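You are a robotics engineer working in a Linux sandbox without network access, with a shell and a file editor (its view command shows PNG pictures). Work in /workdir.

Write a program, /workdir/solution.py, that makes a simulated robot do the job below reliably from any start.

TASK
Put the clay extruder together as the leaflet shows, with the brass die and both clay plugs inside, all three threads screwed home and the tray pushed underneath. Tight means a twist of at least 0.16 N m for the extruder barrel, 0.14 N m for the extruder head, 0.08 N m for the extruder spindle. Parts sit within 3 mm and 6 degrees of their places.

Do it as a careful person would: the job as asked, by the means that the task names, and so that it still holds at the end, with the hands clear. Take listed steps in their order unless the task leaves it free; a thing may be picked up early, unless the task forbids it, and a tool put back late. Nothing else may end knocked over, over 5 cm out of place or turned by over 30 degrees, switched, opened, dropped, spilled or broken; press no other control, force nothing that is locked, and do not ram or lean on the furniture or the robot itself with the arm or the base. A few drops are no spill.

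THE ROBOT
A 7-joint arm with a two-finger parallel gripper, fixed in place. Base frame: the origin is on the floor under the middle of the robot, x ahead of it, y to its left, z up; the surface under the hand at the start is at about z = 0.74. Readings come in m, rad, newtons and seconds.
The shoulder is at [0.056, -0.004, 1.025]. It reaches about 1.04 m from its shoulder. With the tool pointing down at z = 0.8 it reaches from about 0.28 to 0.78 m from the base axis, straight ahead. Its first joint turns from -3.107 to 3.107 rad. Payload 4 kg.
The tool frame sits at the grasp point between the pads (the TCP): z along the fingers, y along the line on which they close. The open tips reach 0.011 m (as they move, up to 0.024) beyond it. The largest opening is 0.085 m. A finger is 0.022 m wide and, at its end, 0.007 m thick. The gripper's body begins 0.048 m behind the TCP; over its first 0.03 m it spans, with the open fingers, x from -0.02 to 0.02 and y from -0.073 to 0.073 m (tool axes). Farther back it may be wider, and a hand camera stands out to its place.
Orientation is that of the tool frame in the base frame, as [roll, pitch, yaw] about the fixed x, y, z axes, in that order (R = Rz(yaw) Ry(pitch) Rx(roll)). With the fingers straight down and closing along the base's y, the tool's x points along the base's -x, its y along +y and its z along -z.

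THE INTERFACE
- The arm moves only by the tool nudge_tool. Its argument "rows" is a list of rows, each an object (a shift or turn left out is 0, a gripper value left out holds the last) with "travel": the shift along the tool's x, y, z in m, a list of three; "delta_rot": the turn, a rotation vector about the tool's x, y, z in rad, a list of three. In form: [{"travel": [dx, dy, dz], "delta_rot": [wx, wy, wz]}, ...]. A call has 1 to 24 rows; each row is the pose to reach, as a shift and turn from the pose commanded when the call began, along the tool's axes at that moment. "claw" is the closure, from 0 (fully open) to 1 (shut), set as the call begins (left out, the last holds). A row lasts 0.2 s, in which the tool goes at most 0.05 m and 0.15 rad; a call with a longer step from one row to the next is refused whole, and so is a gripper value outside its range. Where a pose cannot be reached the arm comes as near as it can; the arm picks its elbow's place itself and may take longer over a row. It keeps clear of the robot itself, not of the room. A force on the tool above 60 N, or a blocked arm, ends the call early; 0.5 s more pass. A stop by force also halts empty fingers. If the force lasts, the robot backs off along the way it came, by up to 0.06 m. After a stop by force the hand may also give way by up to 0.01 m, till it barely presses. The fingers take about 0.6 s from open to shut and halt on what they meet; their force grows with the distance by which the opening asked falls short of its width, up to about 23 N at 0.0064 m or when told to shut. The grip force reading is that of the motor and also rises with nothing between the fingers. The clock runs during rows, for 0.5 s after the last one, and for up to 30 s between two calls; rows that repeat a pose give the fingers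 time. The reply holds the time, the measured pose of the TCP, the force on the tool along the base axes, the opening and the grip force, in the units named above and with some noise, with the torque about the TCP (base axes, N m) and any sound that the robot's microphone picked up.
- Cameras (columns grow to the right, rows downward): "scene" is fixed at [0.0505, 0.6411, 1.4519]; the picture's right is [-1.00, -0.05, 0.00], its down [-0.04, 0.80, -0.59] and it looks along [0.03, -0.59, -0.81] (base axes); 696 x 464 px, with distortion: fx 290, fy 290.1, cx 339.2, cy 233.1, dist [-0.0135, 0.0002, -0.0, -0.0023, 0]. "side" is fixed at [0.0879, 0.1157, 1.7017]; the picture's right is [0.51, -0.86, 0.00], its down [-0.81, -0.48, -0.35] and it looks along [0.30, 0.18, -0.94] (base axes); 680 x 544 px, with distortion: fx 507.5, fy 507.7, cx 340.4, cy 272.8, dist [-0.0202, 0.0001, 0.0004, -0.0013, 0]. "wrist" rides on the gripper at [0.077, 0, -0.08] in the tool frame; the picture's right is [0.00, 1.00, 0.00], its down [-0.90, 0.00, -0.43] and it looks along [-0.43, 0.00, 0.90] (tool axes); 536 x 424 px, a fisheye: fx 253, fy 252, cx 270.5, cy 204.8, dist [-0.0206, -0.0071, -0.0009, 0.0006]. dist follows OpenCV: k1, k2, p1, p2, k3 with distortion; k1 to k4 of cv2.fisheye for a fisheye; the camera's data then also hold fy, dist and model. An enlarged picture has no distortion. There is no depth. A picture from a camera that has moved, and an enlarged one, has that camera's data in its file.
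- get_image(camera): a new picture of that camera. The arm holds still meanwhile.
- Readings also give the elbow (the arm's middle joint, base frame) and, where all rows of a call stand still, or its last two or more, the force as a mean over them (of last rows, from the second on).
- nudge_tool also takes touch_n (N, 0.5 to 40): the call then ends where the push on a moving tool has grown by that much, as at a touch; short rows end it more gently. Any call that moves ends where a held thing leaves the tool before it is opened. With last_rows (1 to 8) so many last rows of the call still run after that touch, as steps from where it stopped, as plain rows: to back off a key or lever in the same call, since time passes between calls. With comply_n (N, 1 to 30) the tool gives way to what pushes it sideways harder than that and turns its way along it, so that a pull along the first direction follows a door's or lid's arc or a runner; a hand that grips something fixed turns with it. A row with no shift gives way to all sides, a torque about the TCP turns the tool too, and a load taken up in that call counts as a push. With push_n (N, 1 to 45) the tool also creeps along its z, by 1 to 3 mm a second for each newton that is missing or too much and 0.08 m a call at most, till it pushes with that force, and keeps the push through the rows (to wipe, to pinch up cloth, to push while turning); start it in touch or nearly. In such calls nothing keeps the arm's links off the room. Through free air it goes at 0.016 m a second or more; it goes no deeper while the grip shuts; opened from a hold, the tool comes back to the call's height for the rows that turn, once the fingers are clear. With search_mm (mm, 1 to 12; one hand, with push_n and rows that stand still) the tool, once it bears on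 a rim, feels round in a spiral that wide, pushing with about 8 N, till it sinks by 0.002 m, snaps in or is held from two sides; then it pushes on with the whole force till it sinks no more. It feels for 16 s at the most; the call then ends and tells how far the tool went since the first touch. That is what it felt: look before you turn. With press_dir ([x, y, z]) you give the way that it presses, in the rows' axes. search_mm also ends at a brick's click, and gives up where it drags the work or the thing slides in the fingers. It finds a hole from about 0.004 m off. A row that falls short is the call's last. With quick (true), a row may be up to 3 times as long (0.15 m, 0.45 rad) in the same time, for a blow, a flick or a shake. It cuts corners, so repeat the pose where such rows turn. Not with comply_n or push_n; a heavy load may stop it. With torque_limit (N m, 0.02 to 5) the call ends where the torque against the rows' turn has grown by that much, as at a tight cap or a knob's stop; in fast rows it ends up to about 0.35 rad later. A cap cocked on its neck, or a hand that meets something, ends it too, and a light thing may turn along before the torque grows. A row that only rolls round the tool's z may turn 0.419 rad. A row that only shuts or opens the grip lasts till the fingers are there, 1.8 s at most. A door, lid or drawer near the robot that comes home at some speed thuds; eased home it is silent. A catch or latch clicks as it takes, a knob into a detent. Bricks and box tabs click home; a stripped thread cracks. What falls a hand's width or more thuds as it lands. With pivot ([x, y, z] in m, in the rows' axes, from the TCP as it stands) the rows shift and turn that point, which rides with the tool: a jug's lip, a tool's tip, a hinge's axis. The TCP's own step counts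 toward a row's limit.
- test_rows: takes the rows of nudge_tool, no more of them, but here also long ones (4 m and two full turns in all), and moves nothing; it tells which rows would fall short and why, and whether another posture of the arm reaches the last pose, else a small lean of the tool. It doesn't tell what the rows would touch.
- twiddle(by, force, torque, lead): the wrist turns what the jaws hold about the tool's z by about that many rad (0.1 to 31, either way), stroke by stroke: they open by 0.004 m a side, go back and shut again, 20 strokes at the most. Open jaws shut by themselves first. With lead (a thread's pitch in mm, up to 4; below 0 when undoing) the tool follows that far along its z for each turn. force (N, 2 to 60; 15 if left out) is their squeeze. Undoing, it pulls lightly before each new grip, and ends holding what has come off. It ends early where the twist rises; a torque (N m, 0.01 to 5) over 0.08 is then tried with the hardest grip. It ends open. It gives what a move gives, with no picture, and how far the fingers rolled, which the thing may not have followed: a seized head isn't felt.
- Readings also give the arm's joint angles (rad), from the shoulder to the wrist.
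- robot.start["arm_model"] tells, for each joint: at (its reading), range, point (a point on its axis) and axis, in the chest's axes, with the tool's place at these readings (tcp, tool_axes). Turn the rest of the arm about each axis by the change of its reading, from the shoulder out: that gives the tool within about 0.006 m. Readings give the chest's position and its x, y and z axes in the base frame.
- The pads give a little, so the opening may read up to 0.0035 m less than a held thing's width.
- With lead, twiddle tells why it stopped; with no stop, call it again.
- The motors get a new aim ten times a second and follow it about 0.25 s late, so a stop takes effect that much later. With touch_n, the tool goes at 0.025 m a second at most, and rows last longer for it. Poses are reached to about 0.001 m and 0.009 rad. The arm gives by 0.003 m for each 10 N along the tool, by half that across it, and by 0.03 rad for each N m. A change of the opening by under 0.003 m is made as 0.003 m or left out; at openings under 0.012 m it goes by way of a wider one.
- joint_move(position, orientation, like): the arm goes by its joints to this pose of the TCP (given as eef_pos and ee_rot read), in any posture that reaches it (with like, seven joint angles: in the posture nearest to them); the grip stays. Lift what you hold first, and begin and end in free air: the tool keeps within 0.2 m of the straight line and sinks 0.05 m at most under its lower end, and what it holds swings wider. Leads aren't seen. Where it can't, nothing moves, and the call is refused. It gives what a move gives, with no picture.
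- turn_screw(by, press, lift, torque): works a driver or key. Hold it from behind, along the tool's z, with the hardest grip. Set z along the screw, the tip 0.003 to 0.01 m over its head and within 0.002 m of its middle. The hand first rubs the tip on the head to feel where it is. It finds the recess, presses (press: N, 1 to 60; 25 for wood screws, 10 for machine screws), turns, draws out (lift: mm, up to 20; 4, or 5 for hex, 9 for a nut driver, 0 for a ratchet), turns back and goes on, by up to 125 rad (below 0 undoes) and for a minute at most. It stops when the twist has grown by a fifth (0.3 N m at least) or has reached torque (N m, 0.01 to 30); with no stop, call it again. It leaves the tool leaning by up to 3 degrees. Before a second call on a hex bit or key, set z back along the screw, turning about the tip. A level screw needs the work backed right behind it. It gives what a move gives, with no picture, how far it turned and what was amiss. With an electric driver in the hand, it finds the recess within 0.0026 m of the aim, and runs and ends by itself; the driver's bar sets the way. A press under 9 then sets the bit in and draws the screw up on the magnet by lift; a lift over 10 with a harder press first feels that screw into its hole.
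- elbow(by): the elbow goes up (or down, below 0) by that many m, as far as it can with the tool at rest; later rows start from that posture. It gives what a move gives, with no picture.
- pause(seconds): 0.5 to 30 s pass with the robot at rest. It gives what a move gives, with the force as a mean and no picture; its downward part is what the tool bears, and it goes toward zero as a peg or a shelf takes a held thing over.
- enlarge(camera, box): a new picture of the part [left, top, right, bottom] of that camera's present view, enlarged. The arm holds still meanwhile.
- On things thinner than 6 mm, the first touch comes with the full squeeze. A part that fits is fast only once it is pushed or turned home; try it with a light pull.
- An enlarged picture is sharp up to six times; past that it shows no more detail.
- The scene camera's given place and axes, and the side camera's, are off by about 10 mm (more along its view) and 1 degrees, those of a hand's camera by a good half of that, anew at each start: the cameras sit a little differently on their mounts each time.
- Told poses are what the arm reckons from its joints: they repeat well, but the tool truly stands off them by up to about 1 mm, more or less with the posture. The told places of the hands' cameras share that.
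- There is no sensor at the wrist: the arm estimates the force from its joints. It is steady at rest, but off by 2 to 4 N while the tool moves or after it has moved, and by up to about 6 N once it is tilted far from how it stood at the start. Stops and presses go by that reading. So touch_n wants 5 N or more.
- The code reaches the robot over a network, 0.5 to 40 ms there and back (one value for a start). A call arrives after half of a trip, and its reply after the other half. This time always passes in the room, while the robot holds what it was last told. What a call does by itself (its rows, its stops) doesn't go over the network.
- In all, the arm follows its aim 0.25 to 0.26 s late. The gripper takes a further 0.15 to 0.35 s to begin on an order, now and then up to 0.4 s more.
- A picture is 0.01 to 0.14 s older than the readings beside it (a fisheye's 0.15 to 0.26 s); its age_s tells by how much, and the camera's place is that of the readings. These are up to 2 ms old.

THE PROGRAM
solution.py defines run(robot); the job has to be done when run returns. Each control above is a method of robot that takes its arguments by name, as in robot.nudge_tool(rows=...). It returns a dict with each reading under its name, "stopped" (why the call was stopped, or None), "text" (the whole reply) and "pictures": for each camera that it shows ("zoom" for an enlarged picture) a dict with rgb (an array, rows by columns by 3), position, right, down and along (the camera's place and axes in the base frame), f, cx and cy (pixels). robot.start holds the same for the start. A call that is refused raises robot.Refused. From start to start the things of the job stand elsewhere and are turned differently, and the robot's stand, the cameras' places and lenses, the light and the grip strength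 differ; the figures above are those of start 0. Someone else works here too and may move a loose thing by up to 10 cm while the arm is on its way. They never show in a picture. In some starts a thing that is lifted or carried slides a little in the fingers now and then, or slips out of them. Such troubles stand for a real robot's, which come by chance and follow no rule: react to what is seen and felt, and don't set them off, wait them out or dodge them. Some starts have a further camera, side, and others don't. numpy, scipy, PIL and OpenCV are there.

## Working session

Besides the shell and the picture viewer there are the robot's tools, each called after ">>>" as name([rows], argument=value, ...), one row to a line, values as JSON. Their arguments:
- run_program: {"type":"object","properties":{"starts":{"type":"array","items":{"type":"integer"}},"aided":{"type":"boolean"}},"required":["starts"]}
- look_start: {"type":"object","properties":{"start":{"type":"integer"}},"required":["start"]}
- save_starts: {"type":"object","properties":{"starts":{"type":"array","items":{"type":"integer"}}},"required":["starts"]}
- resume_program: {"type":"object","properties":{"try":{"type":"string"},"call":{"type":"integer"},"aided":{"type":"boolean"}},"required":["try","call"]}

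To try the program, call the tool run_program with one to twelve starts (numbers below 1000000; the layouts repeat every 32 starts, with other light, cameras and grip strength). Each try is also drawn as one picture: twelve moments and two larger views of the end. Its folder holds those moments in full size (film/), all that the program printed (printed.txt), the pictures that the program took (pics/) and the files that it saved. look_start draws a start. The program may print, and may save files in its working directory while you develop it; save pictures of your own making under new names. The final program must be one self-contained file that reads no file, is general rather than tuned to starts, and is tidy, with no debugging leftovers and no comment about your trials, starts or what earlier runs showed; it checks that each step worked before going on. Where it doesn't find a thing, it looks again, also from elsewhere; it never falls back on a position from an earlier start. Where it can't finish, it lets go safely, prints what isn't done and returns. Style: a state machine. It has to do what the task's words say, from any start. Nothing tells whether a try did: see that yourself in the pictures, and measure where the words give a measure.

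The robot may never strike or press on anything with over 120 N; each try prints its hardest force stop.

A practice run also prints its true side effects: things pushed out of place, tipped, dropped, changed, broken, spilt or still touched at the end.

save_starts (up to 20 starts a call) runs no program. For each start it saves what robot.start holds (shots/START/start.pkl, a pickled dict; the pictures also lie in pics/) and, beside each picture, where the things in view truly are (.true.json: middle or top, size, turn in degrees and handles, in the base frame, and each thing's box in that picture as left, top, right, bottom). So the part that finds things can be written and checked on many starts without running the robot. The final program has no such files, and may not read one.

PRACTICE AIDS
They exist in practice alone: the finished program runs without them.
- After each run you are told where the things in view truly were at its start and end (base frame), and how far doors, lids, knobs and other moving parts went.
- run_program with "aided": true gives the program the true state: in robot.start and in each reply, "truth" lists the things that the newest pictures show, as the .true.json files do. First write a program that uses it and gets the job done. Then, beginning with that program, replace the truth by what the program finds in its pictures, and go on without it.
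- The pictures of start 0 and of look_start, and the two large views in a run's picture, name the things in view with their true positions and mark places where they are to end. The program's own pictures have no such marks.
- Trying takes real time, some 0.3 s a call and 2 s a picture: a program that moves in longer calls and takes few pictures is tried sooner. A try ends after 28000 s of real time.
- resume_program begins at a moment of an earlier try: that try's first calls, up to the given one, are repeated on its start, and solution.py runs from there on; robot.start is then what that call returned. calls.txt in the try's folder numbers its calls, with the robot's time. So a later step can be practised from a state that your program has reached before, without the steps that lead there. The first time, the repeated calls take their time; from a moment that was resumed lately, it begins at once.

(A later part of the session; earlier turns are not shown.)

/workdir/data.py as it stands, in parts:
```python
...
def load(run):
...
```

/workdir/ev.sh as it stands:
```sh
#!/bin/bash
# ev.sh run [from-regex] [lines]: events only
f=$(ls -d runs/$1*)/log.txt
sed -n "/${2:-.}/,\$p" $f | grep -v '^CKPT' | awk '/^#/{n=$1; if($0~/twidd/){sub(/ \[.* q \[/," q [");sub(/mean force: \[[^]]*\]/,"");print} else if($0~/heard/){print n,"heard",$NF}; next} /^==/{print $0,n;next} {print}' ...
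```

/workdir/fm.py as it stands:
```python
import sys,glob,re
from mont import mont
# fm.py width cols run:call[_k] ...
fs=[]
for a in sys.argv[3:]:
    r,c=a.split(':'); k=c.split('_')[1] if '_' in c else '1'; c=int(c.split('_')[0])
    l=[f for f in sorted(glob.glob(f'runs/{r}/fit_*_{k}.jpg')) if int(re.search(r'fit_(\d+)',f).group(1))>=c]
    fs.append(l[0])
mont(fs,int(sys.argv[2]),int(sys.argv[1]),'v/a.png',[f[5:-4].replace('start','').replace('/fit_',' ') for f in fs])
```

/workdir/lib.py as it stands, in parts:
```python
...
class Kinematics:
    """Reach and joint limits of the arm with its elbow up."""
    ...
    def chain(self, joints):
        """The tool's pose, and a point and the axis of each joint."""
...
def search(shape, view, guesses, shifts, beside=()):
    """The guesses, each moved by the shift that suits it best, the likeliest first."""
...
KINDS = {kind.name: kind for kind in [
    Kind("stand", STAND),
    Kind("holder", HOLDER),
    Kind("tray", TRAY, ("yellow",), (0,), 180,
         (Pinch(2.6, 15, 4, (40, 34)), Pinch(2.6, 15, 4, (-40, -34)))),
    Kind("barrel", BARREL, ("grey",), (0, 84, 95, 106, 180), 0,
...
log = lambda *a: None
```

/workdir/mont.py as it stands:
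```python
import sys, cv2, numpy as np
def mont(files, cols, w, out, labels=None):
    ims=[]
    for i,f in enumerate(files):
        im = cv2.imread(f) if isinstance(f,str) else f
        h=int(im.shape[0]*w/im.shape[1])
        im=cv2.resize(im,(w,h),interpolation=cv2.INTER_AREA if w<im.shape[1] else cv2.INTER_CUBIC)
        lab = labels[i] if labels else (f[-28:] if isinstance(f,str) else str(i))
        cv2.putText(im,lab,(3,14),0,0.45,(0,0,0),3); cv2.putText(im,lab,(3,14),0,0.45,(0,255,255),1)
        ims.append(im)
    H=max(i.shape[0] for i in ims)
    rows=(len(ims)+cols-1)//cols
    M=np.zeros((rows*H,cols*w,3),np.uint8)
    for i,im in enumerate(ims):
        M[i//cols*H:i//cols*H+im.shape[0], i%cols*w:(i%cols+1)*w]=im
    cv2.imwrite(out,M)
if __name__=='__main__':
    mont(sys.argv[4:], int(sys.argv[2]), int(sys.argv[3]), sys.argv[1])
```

View /workdir/v/a.png

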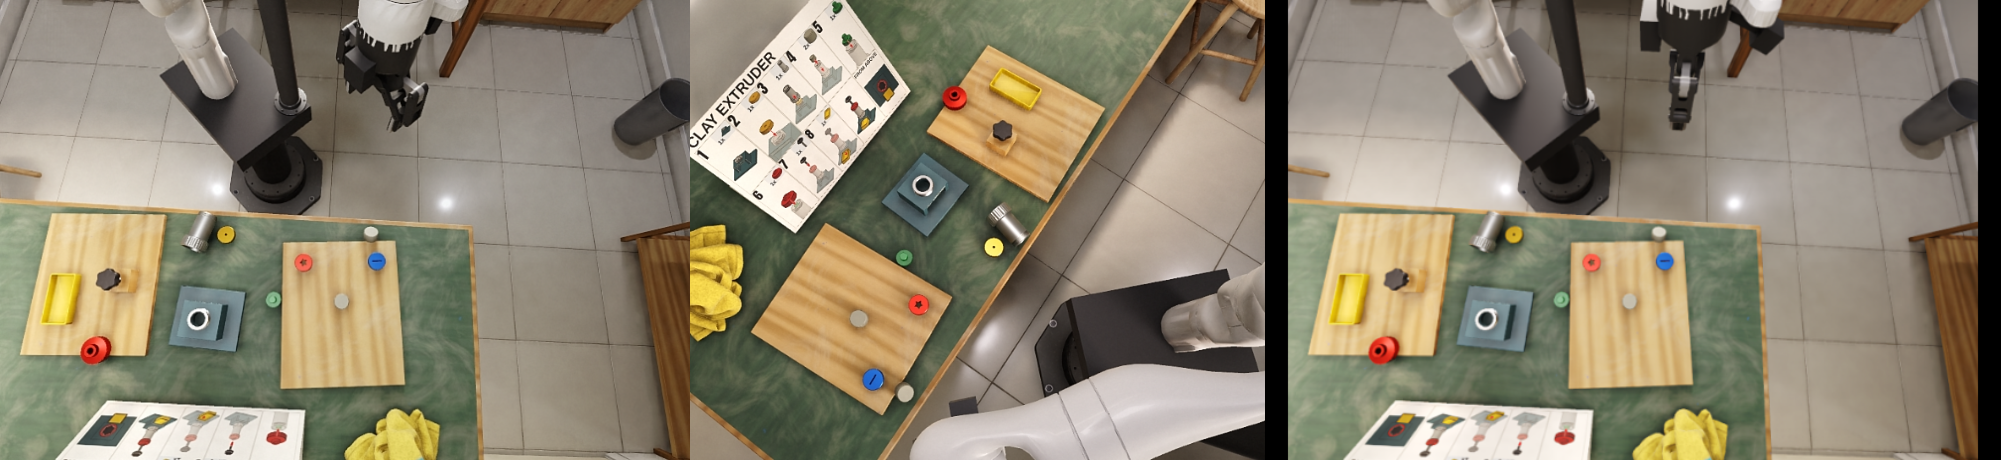

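```bash
cd /workdir && python3 - <<'EOF'
import json,numpy as np,glob,re
j=json.load(open('runs/018_start304/pics/000_scene.json')); 
for uv,z in (((293,104),0.76),((220,85),0.76),((272,0),1.05)):
    u,v=np.array(uv)*464/460
    d=np.array(j['along'])+(u-j['cx'])/j['f']*np.array(j['right'])+(v-j['cy'])/j['f']*np.array(j['down']); p=np.array(j['position'])
    print((p+d*(z-p[2])/d[2]).round(3))
# largest q1 seen in all runs
rows=[]
for f in glob.glob('runs/01[3-8]*/log.txt'):
    for l in open(f):
        m=re.search(r'\[\s*(-?[\d.]+)\s+(-?[\d.]+)\s+(-?[\d.]+)\s*\] F.* q \[([^\]]*)\]',l)
        if m and '304' not in f: rows.append((f.split('/')[1],[float(m.group(k)) for k in (1,2,3)],[float(x) for x in m.group(4).split()]))
rows.sort(key=lambda r:-r[2][0]); seen=set()
for r in rows:
    if r[0] in seen: continue
    seen.add(r[0]); print(r)
    if len(seen)>10: break
print(min(r[2][0] for r in rows))
EOF
```

```text
[-0.019  0.214  0.76 ]
[0.087 0.046 0.76 ]
[-0.015  0.229  1.05 ]
('016_start135', [506.4, 297.6, 937.6], [3.06, -1.1, 1.58, 1.42, 1.13, 1.59, 0.6])
('016_start134', [453.9, 359.5, 890.5], [1.89, 1.45, 1.01, 1.56, 0.53, 0.99, -2.16])
('015_start227', [323.2, 394.9, 928.4], [1.89, 1.16, 0.6, 1.45, 0.7, 1.47, -2.15])
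('013_start224', [303.4, 605.0, 832.5], [1.89, 1.11, 0.55, 1.39, 0.78, 0.8, -2.1])
('016_start136', [318.2, 423.5, 890.4], [1.89, 1.15, 0.26, 2.06, 1.56, 1.34, -0.06])
('015_start152', [390.9, 379.3, 828.6], [1.85, 1.31, 1.08, 1.42, -0.08, 1.13, -1.82])
('015_start224', [349.5, 278.2, 816.3], [1.84, 1.36, 1.15, 1.54, -0.23, 1.29, -1.9])
('015_start142', [258.1, 599.0, 822.9], [1.78, 0.98, 0.34, 1.39, 0.7, 0.84, -1.96])
('018_start302', [302.2, 603.8, 804.6], [1.77, 1.05, 0.47, 1.37, 0.59, 0.72, -1.87])
('014_start227', [434.1, 379.1, 891.9], [1.77, 1.28, 0.64, 1.58, 0.94, 1.19, -2.54])
('016_start144', [392.1, 429.1, 892.1], [1.69, 1.23, 0.4, 2.3, 2.18, 1.46, -0.48])
-0.68
```

```bash
cd /workdir && python3 - <<'EOF'
import cv2,numpy as np,glob
fs=sorted(glob.glob('runs/018_*/pics/000_scene.png'))[:8]+[f'runs/{r}/pics/000_scene.png' for r in ('016_start134','015_start227','016_start136','015_start152')]
a=[]
for f in fs:
    i=cv2.imread(f); i=cv2.resize(i,(450,300)); cv2.putText(i,f.split('/')[1][-3:],(5,20),0,0.7,(0,0,255),2); a.append(i)
cv2.imwrite('v/a.png',np.vstack([np.hstack(a[k:k+4]) for k in (0,4,8)]))
EOF
```

```text
(no output)
```

View /workdir/v/a.png

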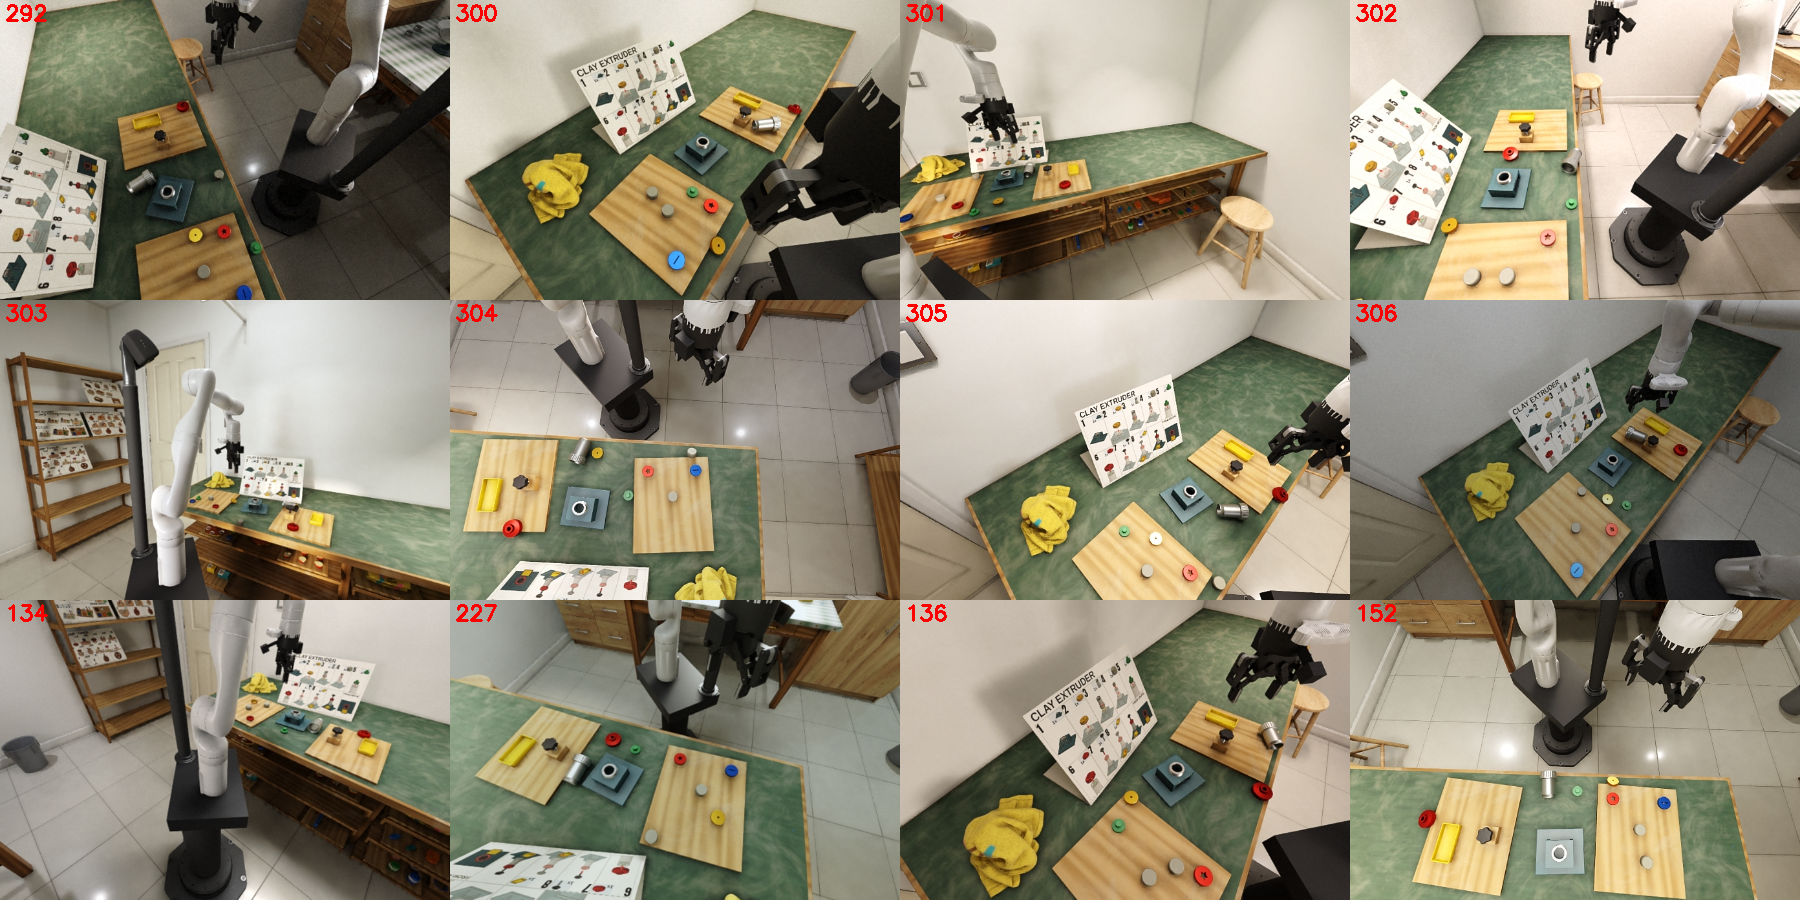

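```bash
cd /workdir && python3 - <<'EOF'
import cv2,numpy as np
i=cv2.imread('runs/018_start303/pics/000_scene.png')[:440,120:420]; cv2.imwrite('v/a.png',cv2.resize(i,None,fx=2,fy=2,interpolation=cv2.INTER_CUBIC))
EOF
```

```text
(no output)
```

View /workdir/v/a.png

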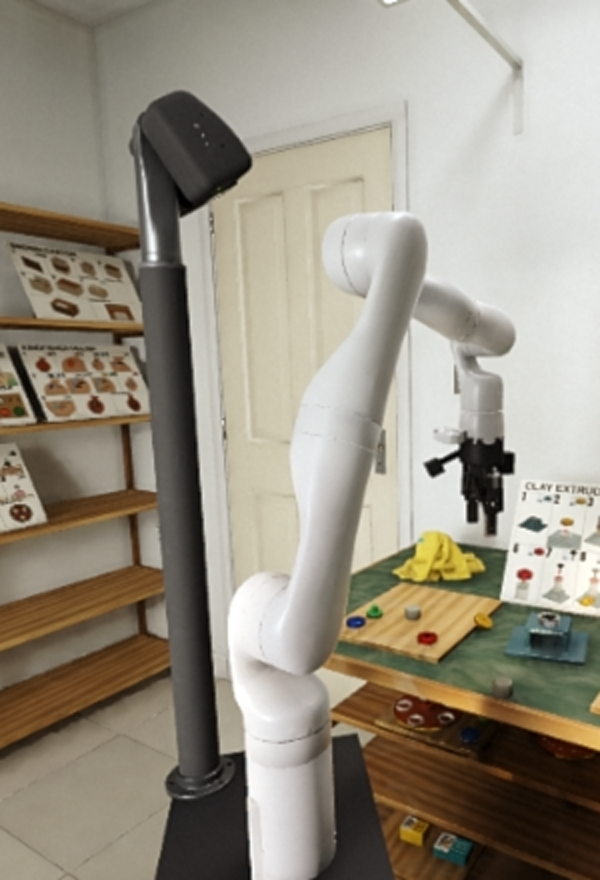

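```bash
cd /workdir && cat > t15.py <<'EOF'
import json,numpy as np,glob,re,pickle,cv2
from lib import *
np.set_printoptions(precision=3,suppress=True,linewidth=150)
def ray(run,uv):
    j=json.load(open(f'runs/{run}/pics/000_scene.json')); u,v=uv
    return np.array(j['position']),np.array(j['along'])+(u-j['cx'])/j['f']*np.array(j['right'])+(v-j['cy'])/j['f']*np.array(j['down'])
p,d=ray('018_start303',(220,390)); base=p+d*(0.745-p[2])/d[2]; print('pole base',base)
for n,uv in dict(pole_top=(201,132),head=(218,75),front=(245,82),low=(215,105)).items():
    p,d=ray('018_start303',uv); print(n,p+d*(base[1]-p[1])/d[1])
p,d=ray('018_start303',(263,432)); print('arm base',p+d*(0.0-0.046-p[1])/d[1])
s=pickle.load(open('runs/018_start304/shots.pkl','rb'))['start']; K=Kinematics(s)
def seg(a,b,c):
    t=np.clip((c-a)@(b-a)/((b-a)@(b-a)),0,1); return np.linalg.norm(a+t*(b-a)-c)
def gaps(q):
    _,pts,_=K.chain(np.array(q)); sh,el,wr=pts[[1,3,5]]
    pole=min(seg(sh[:2],el[:2],base[:2]),seg(el[:2],wr[:2],base[:2]))
    return pole,min(seg(sh,el,HEAD_),seg(el,wr,HEAD_)),el
HEAD_=np.array([base[0]+0.04,base[1],1.54])
rows=[]
for f in glob.glob('runs/01[3-8]*/log.txt'):
    for l in open(f):
        m=re.search(r' q \[([^\]]*)\]',l)
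        if m:
            q=[float(x) for x in m.group(1).split()]
            if q[0]>1.2: rows.append((f.split('/')[1],q,*gaps(q),'BLOCK' if 'near the robot' in l else ''))
for key in (2,3):
    rows.sort(key=lambda r:r[key]); seen=set()
    for r in rows:
        if r[0] in seen: continue
        seen.add(r[0]); print(r[0],r[1],'%.3f %.3f'%r[2:4],r[4],r[5])
        if len(seen)>6: break
    print()
EOF
python3 t15.py
```

```text
pole base [-0.041  0.196  0.745]
pole_top [-0.045  0.196  1.42 ]
head [0.001 0.196 1.551]
front [0.061 0.196 1.541]
low [-0.01   0.196  1.484]
arm base [ 0.063 -0.046  0.797]
016_start136 [1.89, 1.26, 0.19, 2.03, 1.53, 1.39, -0.14] 0.039 0.429 [-0.061  0.382  1.152] 
015_start227 [1.89, 1.25, 0.42, 1.44, 0.87, 1.53, -2.53] 0.040 0.426 [-0.06   0.382  1.155] 
013_start224 [1.89, 1.11, 0.55, 1.39, 0.78, 0.8, -2.1] 0.040 0.373 [-0.053  0.361  1.209] 
016_start134 [1.89, 1.45, 1.01, 1.56, 0.53, 0.99, -2.16] 0.041 0.490 [-0.063  0.4    1.07 ] 
015_start152 [1.85, 1.31, 1.08, 1.42, -0.08, 1.13, -1.82] 0.050 0.449 [-0.044  0.395  1.128] 
015_start224 [1.84, 1.36, 1.15, 1.54, -0.23, 1.29, -1.9] 0.052 0.465 [-0.041  0.4    1.107] 
015_start142 [1.78, 0.98, 0.34, 1.39, 0.7, 0.84, -1.96] 0.063 0.319 [-0.007  0.344  1.257] 

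016_start138 [1.68, 0.32, 0.24, 1.24, -0.09, 1.38, 0.07] 0.097 0.129 [0.051 0.134 1.424] 
018_start304 [1.63, 0.36, -0.19, 1.25, 0.07, 1.41, 0.46] 0.081 0.130 [0.057 0.147 1.419] BLOCK
016_start141 [1.67, 0.32, 0.28, 1.24, -0.1, 1.38, 0.08] 0.101 0.131 [0.052 0.134 1.424] 
017_start159 [1.66, 0.32, 0.29, 1.24, -0.11, 1.38, 0.09] 0.103 0.132 [0.054 0.134 1.424] 
018_start305 [1.54, 0.31, 0.03, 1.21, -0.01, 1.4, 0.0] 0.112 0.133 [0.069 0.128 1.425] 
015_start152 [1.61, 0.32, 0.2, 1.24, -0.07, 1.38, 0.06] 0.108 0.134 [0.06  0.134 1.424] 
016_start135 [1.72, 0.35, 0.66, 1.22, -0.26, 1.43, 0.21] 0.098 0.135 [0.045 0.147 1.419] 
```

```bash
cd /workdir && ls runs/018_start305/fit_018* runs/018_start305/fit_013*; python3 fm.py 480 3 018_start305:132_2 018_start305:186_2 018_start305:186_3; grep -h '^check p' runs/01[78]_*/log.txt | sed 's/\[.*\]//' | awk '{printf "%s %s/%s f%s t%s l%s | ", substr($2,1,2),$3,$4,$6-$8,$10,$12} END{print ""}' | fold -w 200
```

```text
runs/018_start305/fit_0133_1.jpg
runs/018_start305/fit_0133_2.jpg
runs/018_start305/fit_0133_3.jpg
runs/018_start305/fit_0187_1.jpg
runs/018_start305/fit_0187_2.jpg
runs/018_start305/fit_0187_3.jpg
pl 0.81/44 f0.15 t0.5 l0.6 | pl 0.9/48 f0.57 t0.8 l0.6 | pi 0.89/70 f1.05 t0.4 l0.6 | pl 0.91/59 f0.49 t0.2 l0.6 | pl 0.68/32 f7.43 t0.3 l0.6 | pi 0.87/70 f1.6 t0.1 l0.6 | pl 0.87/49 f1.12 t1.6 l0.6 |
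 pl 0.86/51 f0.8 t0.3 l0.6 | pi 0.78/64 f2.25 t0.5 l0.6 | pl 0.94/56 f0.41 t0.6 l0.6 | pl 0.91/49 f-0.27 t0.7 l0.6 | pi 0.91/71 f1.36 t0.2 l0.6 | pl 0.91/57 f0.22 t0.1 l0.6 | pl 0.87/58 f1 t0.9 l0.6 |
 pi 0.9/70 f1.59 t0.3 l0.6 | pl 0.78/39 f-0.18 t0.1 l0.6 | pl 0.82/45 f0.07 t0.3 l0.6 | pi 0.78/61 f1.53 t0.5 l0.6 | pl 0.9/50 f0.62 t1.1 l0.6 | pl 0.86/54 f0.37 t0.5 l0.6 | pi 0.84/72 f1.42 t0.4 l0.6
 | pl 0.87/49 f0.83 t1.2 l0.6 | pl 0.79/46 f1.38 t2.5 l0.6 | pi 0.83/66 f2.26 t0.5 l0.6 | pl 0.89/48 f0.52 t0.5 l0.6 | pl 0.87/53 f0.51 t0.5 l0.6 | pi 0.83/67 f1.55 t0.5 l0.6 | pl 0.86/52 f0.86 t0.9 l
0.6 | pl 0.66/29 f7.01 t0.8 l0.6 | pi 0.9/74 f1.68 t0.2 l0.61 | pl 0.84/52 f0.86 t0.6 l0.6 | pl 0.89/58 f0.63 t0.6 l0.6 | pi 0.8/68 f1.8 t0.1 l0.6 | pl 0.72/34 f-0.71 t0.2 l0.6 | pl 0.84/48 f0.11 t1.0
 l0.6 | pi 0.83/62 f1.51 t0.2 l0.6 | pl 0.8/40 f1.09 t2.0 l0.6 | pl 0.83/46 f0.85 t1.8 l0.6 | pi 0.84/66 f1.67 t0.6 l0.6 | pl 0.89/50 f-0.02 t0.7 l0.6 | pl 0.88/55 f0.14 t0.3 l0.6 | pi 0.86/70 f1.4 t0
.6 l0.6 | pl 0.91/55 f0.88 t1.6 l0.6 | pl 0.83/49 f0.5 t0.6 l0.6 | pi 0.91/73 f1.65 t0.1 l0.6 | pl 0.9/50 f0.36 t0.2 l0.6 | pl 0.88/53 f1.17 t2.3 l0.6 | pi 0.86/69 f1.25 t0.2 l0.6 | pl 0.89/47 f0.71 t
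0.3 l0.6 | pl 0.48/12 f3.04 t0.1 l0.6 | pl 0.85/46 f1.03 t1.4 l0.6 | pl 0.84/52 f1.17 t1.7 l0.6 | pi 0.85/73 f1.75 t0.4 l0.6 | pl 0.82/35 f0.41 t0.9 l0.6 | pl 0.72/41 f1.16 t2.3 l0.6 | pi 0.85/68 f1.4
7 t0.6 l0.6 | pl 0.88/47 f-0.04 t0.4 l0.6 | pl 0.82/47 f1.6 t2.9 l0.6 | pi 0.87/69 f1.38 t0.3 l0.6 | pl 0.88/50 f0.12 t0.2 l0.6 | pl 0.8/49 f1.01 t1.2 l0.6 | pi 0.85/69 f1.72 t0.3 l0.6 | pl 0.87/45 f-
0.07 t0.3 l0.6 | pl 0.9/50 f0.49 t1.2 l0.6 | pi 0.8/65 f1.71 t0.5 l0.6 | 
```

View /workdir/v/a.png

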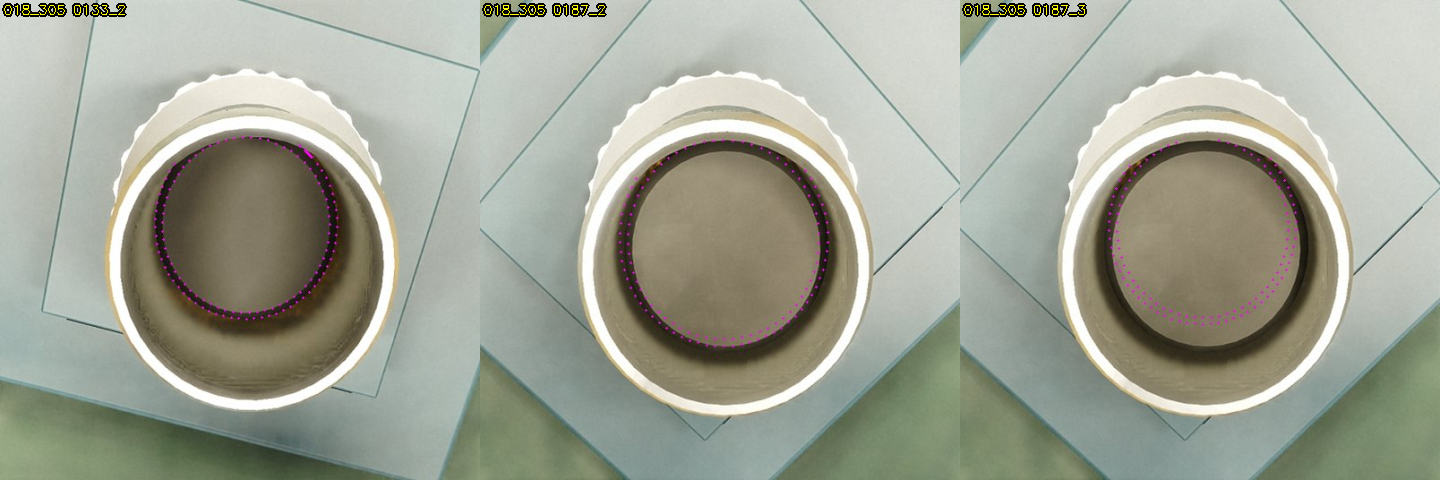

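```bash
cd /workdir && cat ck.py; head -40 t12.py; echo ------; head -40 t13.py
```

```text
import pickle,glob,types,lib,numpy as np
from lib import *
np.set_printoptions(precision=4, suppress=True, linewidth=200)
def getck(run,name):
    f=sorted(glob.glob(f'runs/{run}/ck_*{name}*.pkl'),key=lambda s:int(s.split('ck_')[1].split('_')[0]))[0]; print(f)
    class U(pickle.Unpickler):
        def persistent_load(s,p): return types.SimpleNamespace() if p[0]=='robot' else KINDS[p[1]] if p[0]=='kind' else getattr(lib,p[1])
    return U(open(f,'rb')).load()
from data import *; from mont import mont
ims=[]
for run,ns in (('015_start227',(362,377,390)),('015_start143',(72,52,64))):
    start,cam,views=load(run)
    for n in ns:
        v=next(v for v in views if v.n>=n); im=v.rgb[:,:,::-1].copy()
        g=np.stack(np.meshgrid(np.arange(-.25,.25,.003),np.arange(-.25,.25,.003),[.2]),-1).reshape(-1,3); P=v.eye.outer(g); px=v.pixels(P); ok=v.shows(P)
        for p in px[~ok]:
            if abs(p).max()<2000: cv2.circle(im,tuple(np.round(p).astype(int).tolist()),1,(255,0,255),-1)
        ims.append(im)
mont(ims,3,500,'v/a.png',['']*6)
------
import glob,re,lib
from data import *; from ck import getck
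import io,contextlib
for r in sorted(glob.glob('runs/016*')+['runs/015_start142','runs/015_start158']):
    run=r[5:]; start,cam,views=load(run)
    try:
        with contextlib.redirect_stdout(io.StringIO()): A=getck(run,'FETCH_plug')
    except IndexError: continue
    cam.mount=A.hand.camera.mount; o=[]
    for v in [v for v in views if v.tag in('CHECK plug','CHECK piston')][:4]:
        A.scene.stack=[(s.kind,s.seat) for s in STEPS[:2]]
        seen=A.hand.sight(v,A.scene.top())
        if seen is None: o.append('none'); continue
        A.scene.stand=levelled(seen)
        A.steps=STEPS[4:] if 'piston' in v.tag else STEPS[3:]
        f=A.fit_on_stack(v,seen,np.arange(A.step.seat,A.step.rest+9,2)); g=A.fit_on_stack(v,seen,[A.step.seat-23])
        o.append('%s %.2f@%.0f/%.2f'%(v.tag[6:9],f.support,seen.inner(f.pose.p)[2]*1000,g.support))
    # rough gate
    w=views[1]; t=truth(start,views,'stand')[0]
    print(run,' | '.join(o))
```

```bash
cd /workdir && python3 - <<'EOF'
import re,glob,collections
from lib import KINDS
d=collections.defaultdict(list)
for f in glob.glob('runs/01[6-8]*/log.txt'):
    for l in open(f):
        if l.startswith('identify'):
            c=re.findall(r"\('([a-z ]+)', (?:np.float64\()?(-?[\d.]+)\)?, (-?\d+)\)",l)
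            if not c: continue
            n,s,m=max(c,key=lambda t:int(t[2]))
            if float(s)>0.33 and int(m)>0: d[n].append((int(m),float(s),f.split('/')[1][-3:]))
for n,v in d.items():
    v.sort(); print(n,len(v),'thr %.0f'%(200*KINDS[n].shape.size),' '.join('%d/%.2f(%s)'%t for t in v[:22]))
EOF
```

```text
other die 194 thr 9 38/0.65(292) 43/0.62(292) 44/0.64(151) 45/0.68(132) 46/0.66(151) 46/0.66(292) 46/0.67(132) 46/0.67(151) 46/0.69(134) 47/0.68(151) 47/0.69(151) 47/0.70(132) 47/0.75(133) 48/0.66(151) 48/0.68(132) 48/0.69(132) 48/0.72(301) 49/0.67(154) 49/0.69(132) 49/0.69(154) 49/0.70(132) 49/0.73(132)
head 95 thr 12 30/0.53(157) 31/0.47(135) 35/0.51(151) 36/0.52(300) 38/0.48(135) 38/0.50(151) 38/0.52(151) 40/0.53(140) 44/0.54(139) 45/0.54(292) 47/0.55(141) 48/0.54(300) 49/0.52(292) 49/0.54(307) 50/0.53(310) 50/0.57(157) 50/0.57(301) 51/0.52(309) 51/0.56(308) 52/0.54(154) 53/0.55(156) 54/0.57(150)
tray 103 thr 24 3/0.40(305) 11/0.42(303) 18/0.43(305) 19/0.44(154) 23/0.45(305) 23/0.45(305) 25/0.46(310) 26/0.46(305) 26/0.46(305) 27/0.46(305) 32/0.47(305) 44/0.49(150) 44/0.51(305) 49/0.51(305) 52/0.52(305) 53/0.55(305) 54/0.52(132) 54/0.53(145) 55/0.55(305) 56/0.54(305) 57/0.53(159) 58/0.54(137)
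die 41 thr 9 54/0.73(151) 55/0.75(309) 56/0.76(151) 57/0.74(156) 57/0.76(138) 58/0.69(310) 58/0.75(139) 59/0.83(155) 60/0.66(308) 60/0.73(301) 61/0.77(139) 61/0.87(140) 64/0.80(144) 64/0.87(300) 65/0.73(148) 66/0.85(153) 67/0.80(292) 67/0.85(136) 68/0.82(150) 68/0.84(306) 69/0.84(141) 70/0.80(135)
piston 71 thr 8 43/0.51(309) 48/0.52(147) 50/0.50(132) 51/0.55(151) 51/0.59(151) 52/0.55(135) 53/0.56(132) 53/0.56(134) 53/0.57(292) 54/0.60(151) 55/0.57(134) 55/0.62(132) 58/0.59(135) 58/0.59(301) 58/0.59(307) 58/0.64(292) 59/0.64(302) 60/0.68(159) 61/0.60(132) 61/0.62(310) 62/0.61(302) 62/0.62(141)
plug 144 thr 8 2/0.34(305) 3/0.45(305) 4/0.58(132) 5/0.37(305) 5/0.60(302) 5/0.61(305) 6/0.34(305) 6/0.35(305) 6/0.38(305) 6/0.38(305) 6/0.39(305) 6/0.39(305) 6/0.43(305) 6/0.44(302) 7/0.37(132) 7/0.38(132) 7/0.41(132) 8/0.37(144) 8/0.39(305) 8/0.42(305) 9/0.40(305) 9/0.43(305)
spindle 119 thr 16 3/0.36(305) 4/0.36(134) 4/0.49(132) 5/0.36(159) 5/0.40(145) 5/0.43(305) 5/0.56(132) 6/0.37(305) 6/0.38(159) 7/0.37(305) 8/0.43(302) 9/0.38(159) 9/0.71(305) 10/0.52(305) 11/0.47(302) 11/0.51(145) 11/0.90(302) 12/0.70(305) 12/0.73(305) 13/0.58(154) 14/0.58(154) 14/0.95(305)
barrel 73 thr 21 1/0.36(132) 1/0.38(305) 1/0.38(305) 1/0.39(305) 2/0.35(305) 3/0.37(159) 3/0.37(305) 3/0.39(305) 4/0.37(305) 4/0.39(305) 6/0.40(132) 8/0.37(305) 8/0.43(305) 11/0.39(305) 11/0.44(305) 12/0.38(305) 13/0.39(305) 13/0.41(305) 14/0.42(154) 16/0.42(154) 17/0.41(134) 17/0.41(134)
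```

```bash
cd /workdir && python3 - <<'EOF'
import re,glob,collections
from lib import KINDS
d=collections.defaultdict(list)
for f in glob.glob('runs/01[5-8]*/log.txt'):
    for l in open(f):
        if l.startswith('identify'):
            c=re.findall(r"\('([a-z ]+)', (?:np.float64\()?(-?[\d.]+)\)?, (-?\d+)\)",l)
            if not c: continue
            n,s,m=max(c,key=lambda t:int(t[2]))
            pos=re.findall(r'\[([^\[\]]*)\]',l)[-1].split(); T=re.search(r' T (\d+)',l).group(1)
            if float(s)>0.38 and int(m)>7: d[n].append((int(m),float(s),f.split('/')[1][-3:],T))
for n in ('plug','spindle','barrel'):
    v=d[n]; v.sort(); print(n,len(v),'thr %.0f'%(200*KINDS[n].shape.size),' '.join('%d/%.2f(%s,T%s)'%t for t in v[:42]))
EOF
./ev.sh 018_start305 'SURVEY plug #137' 400 | grep 'identify yellow' | head -12
```

```text
plug 195 thr 8 8/0.39(305,T73) 8/0.41(157,T75) 8/0.42(305,T62) 9/0.40(305,T61) 9/0.43(305,T63) 9/0.50(305,T67) 11/0.45(305,T70) 11/0.49(305,T65) 11/0.50(132,T95) 11/0.77(305,T77) 12/0.48(157,T91) 13/0.39(157,T75) 13/0.41(157,T75) 13/0.45(150,T16) 14/0.49(305,T71) 15/0.41(157,T73) 15/0.41(157,T74) 16/0.45(157,T73) 20/0.56(310,T21) 23/0.47(154,T0) 24/0.58(150,T21) 27/0.54(154,T0) 28/0.59(135,T1) 28/0.63(132,T0) 28/0.66(303,T0) 29/0.57(159,T0) 30/0.58(309,T1) 30/0.59(135,T0) 30/0.64(151,T0) 31/0.67(292,T0) 32/0.59(141,T0) 32/0.61(135,T0) 33/0.58(309,T0) 34/0.62(132,T0) 34/0.62(301,T0) 35/0.62(133,T0) 35/0.62(227,T0) 35/0.63(292,T0) 35/0.64(154,T0) 35/0.65(143,T0) 35/0.66(154,T0) 35/0.67(153,T0)
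spindle 139 thr 16 8/0.43(302,T71) 9/0.71(305,T77) 10/0.52(305,T68) 11/0.47(302,T73) 11/0.51(145,T68) 11/0.90(302,T78) 12/0.70(305,T76) 12/0.73(305,T79) 13/0.58(154,T67) 14/0.58(154,T67) 14/0.95(305,T79) 15/0.45(159,T68) 20/0.39(292,T0) 20/0.72(305,T67) 27/0.45(151,T0) 28/0.48(151,T1) 31/0.50(310,T1) 32/0.50(152,T1) 33/0.50(154,T1) 33/0.51(134,T0) 33/0.51(305,T0) 33/0.53(154,T1) 34/0.49(292,T0) 34/0.50(151,T1) 34/0.50(159,T1) 34/0.51(134,T1) 34/0.51(154,T0) 35/0.52(306,T0) 35/0.53(133,T0) 36/0.50(305,T0) 36/0.51(305,T0) 36/0.51(305,T0) 37/0.51(305,T0) 37/0.52(147,T1) 37/0.52(305,T0) 37/0.53(134,T1) 37/0.54(309,T1) 38/0.51(153,T0) 38/0.51(158,T0) 38/0.52(157,T1) 38/0.53(135,T1) 38/0.53(159,T1)
barrel 89 thr 21 8/0.43(305,T89) 10/0.42(157,T93) 10/0.43(157,T93) 11/0.39(305,T84) 11/0.41(157,T94) 11/0.44(305,T89) 12/0.41(157,T93) 13/0.39(305,T86) 13/0.41(305,T85) 13/0.44(157,T93) 14/0.42(154,T96) 14/0.42(157,T93) 14/0.43(157,T92) 14/0.44(157,T93) 16/0.42(154,T97) 17/0.41(134,T95) 17/0.41(134,T96) 17/0.41(154,T97) 17/0.43(154,T96) 17/0.44(157,T93) 17/0.44(157,T93) 17/0.45(157,T93) 18/0.41(134,T95) 19/0.41(134,T95) 20/0.42(300,T104) 24/0.42(134,T94) 24/0.43(135,T97) 25/0.44(152,T96) 25/0.45(139,T96) 25/0.46(145,T96) 27/0.47(133,T95) 27/0.48(143,T95) 28/0.47(133,T95) 28/0.48(300,T97) 29/0.46(227,T96) 29/0.46(301,T95) 29/0.46(305,T96) 29/0.47(159,T97) 29/0.50(153,T94) 30/0.47(148,T95) 30/0.48(140,T96) 31/0.46(308,T97)
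```

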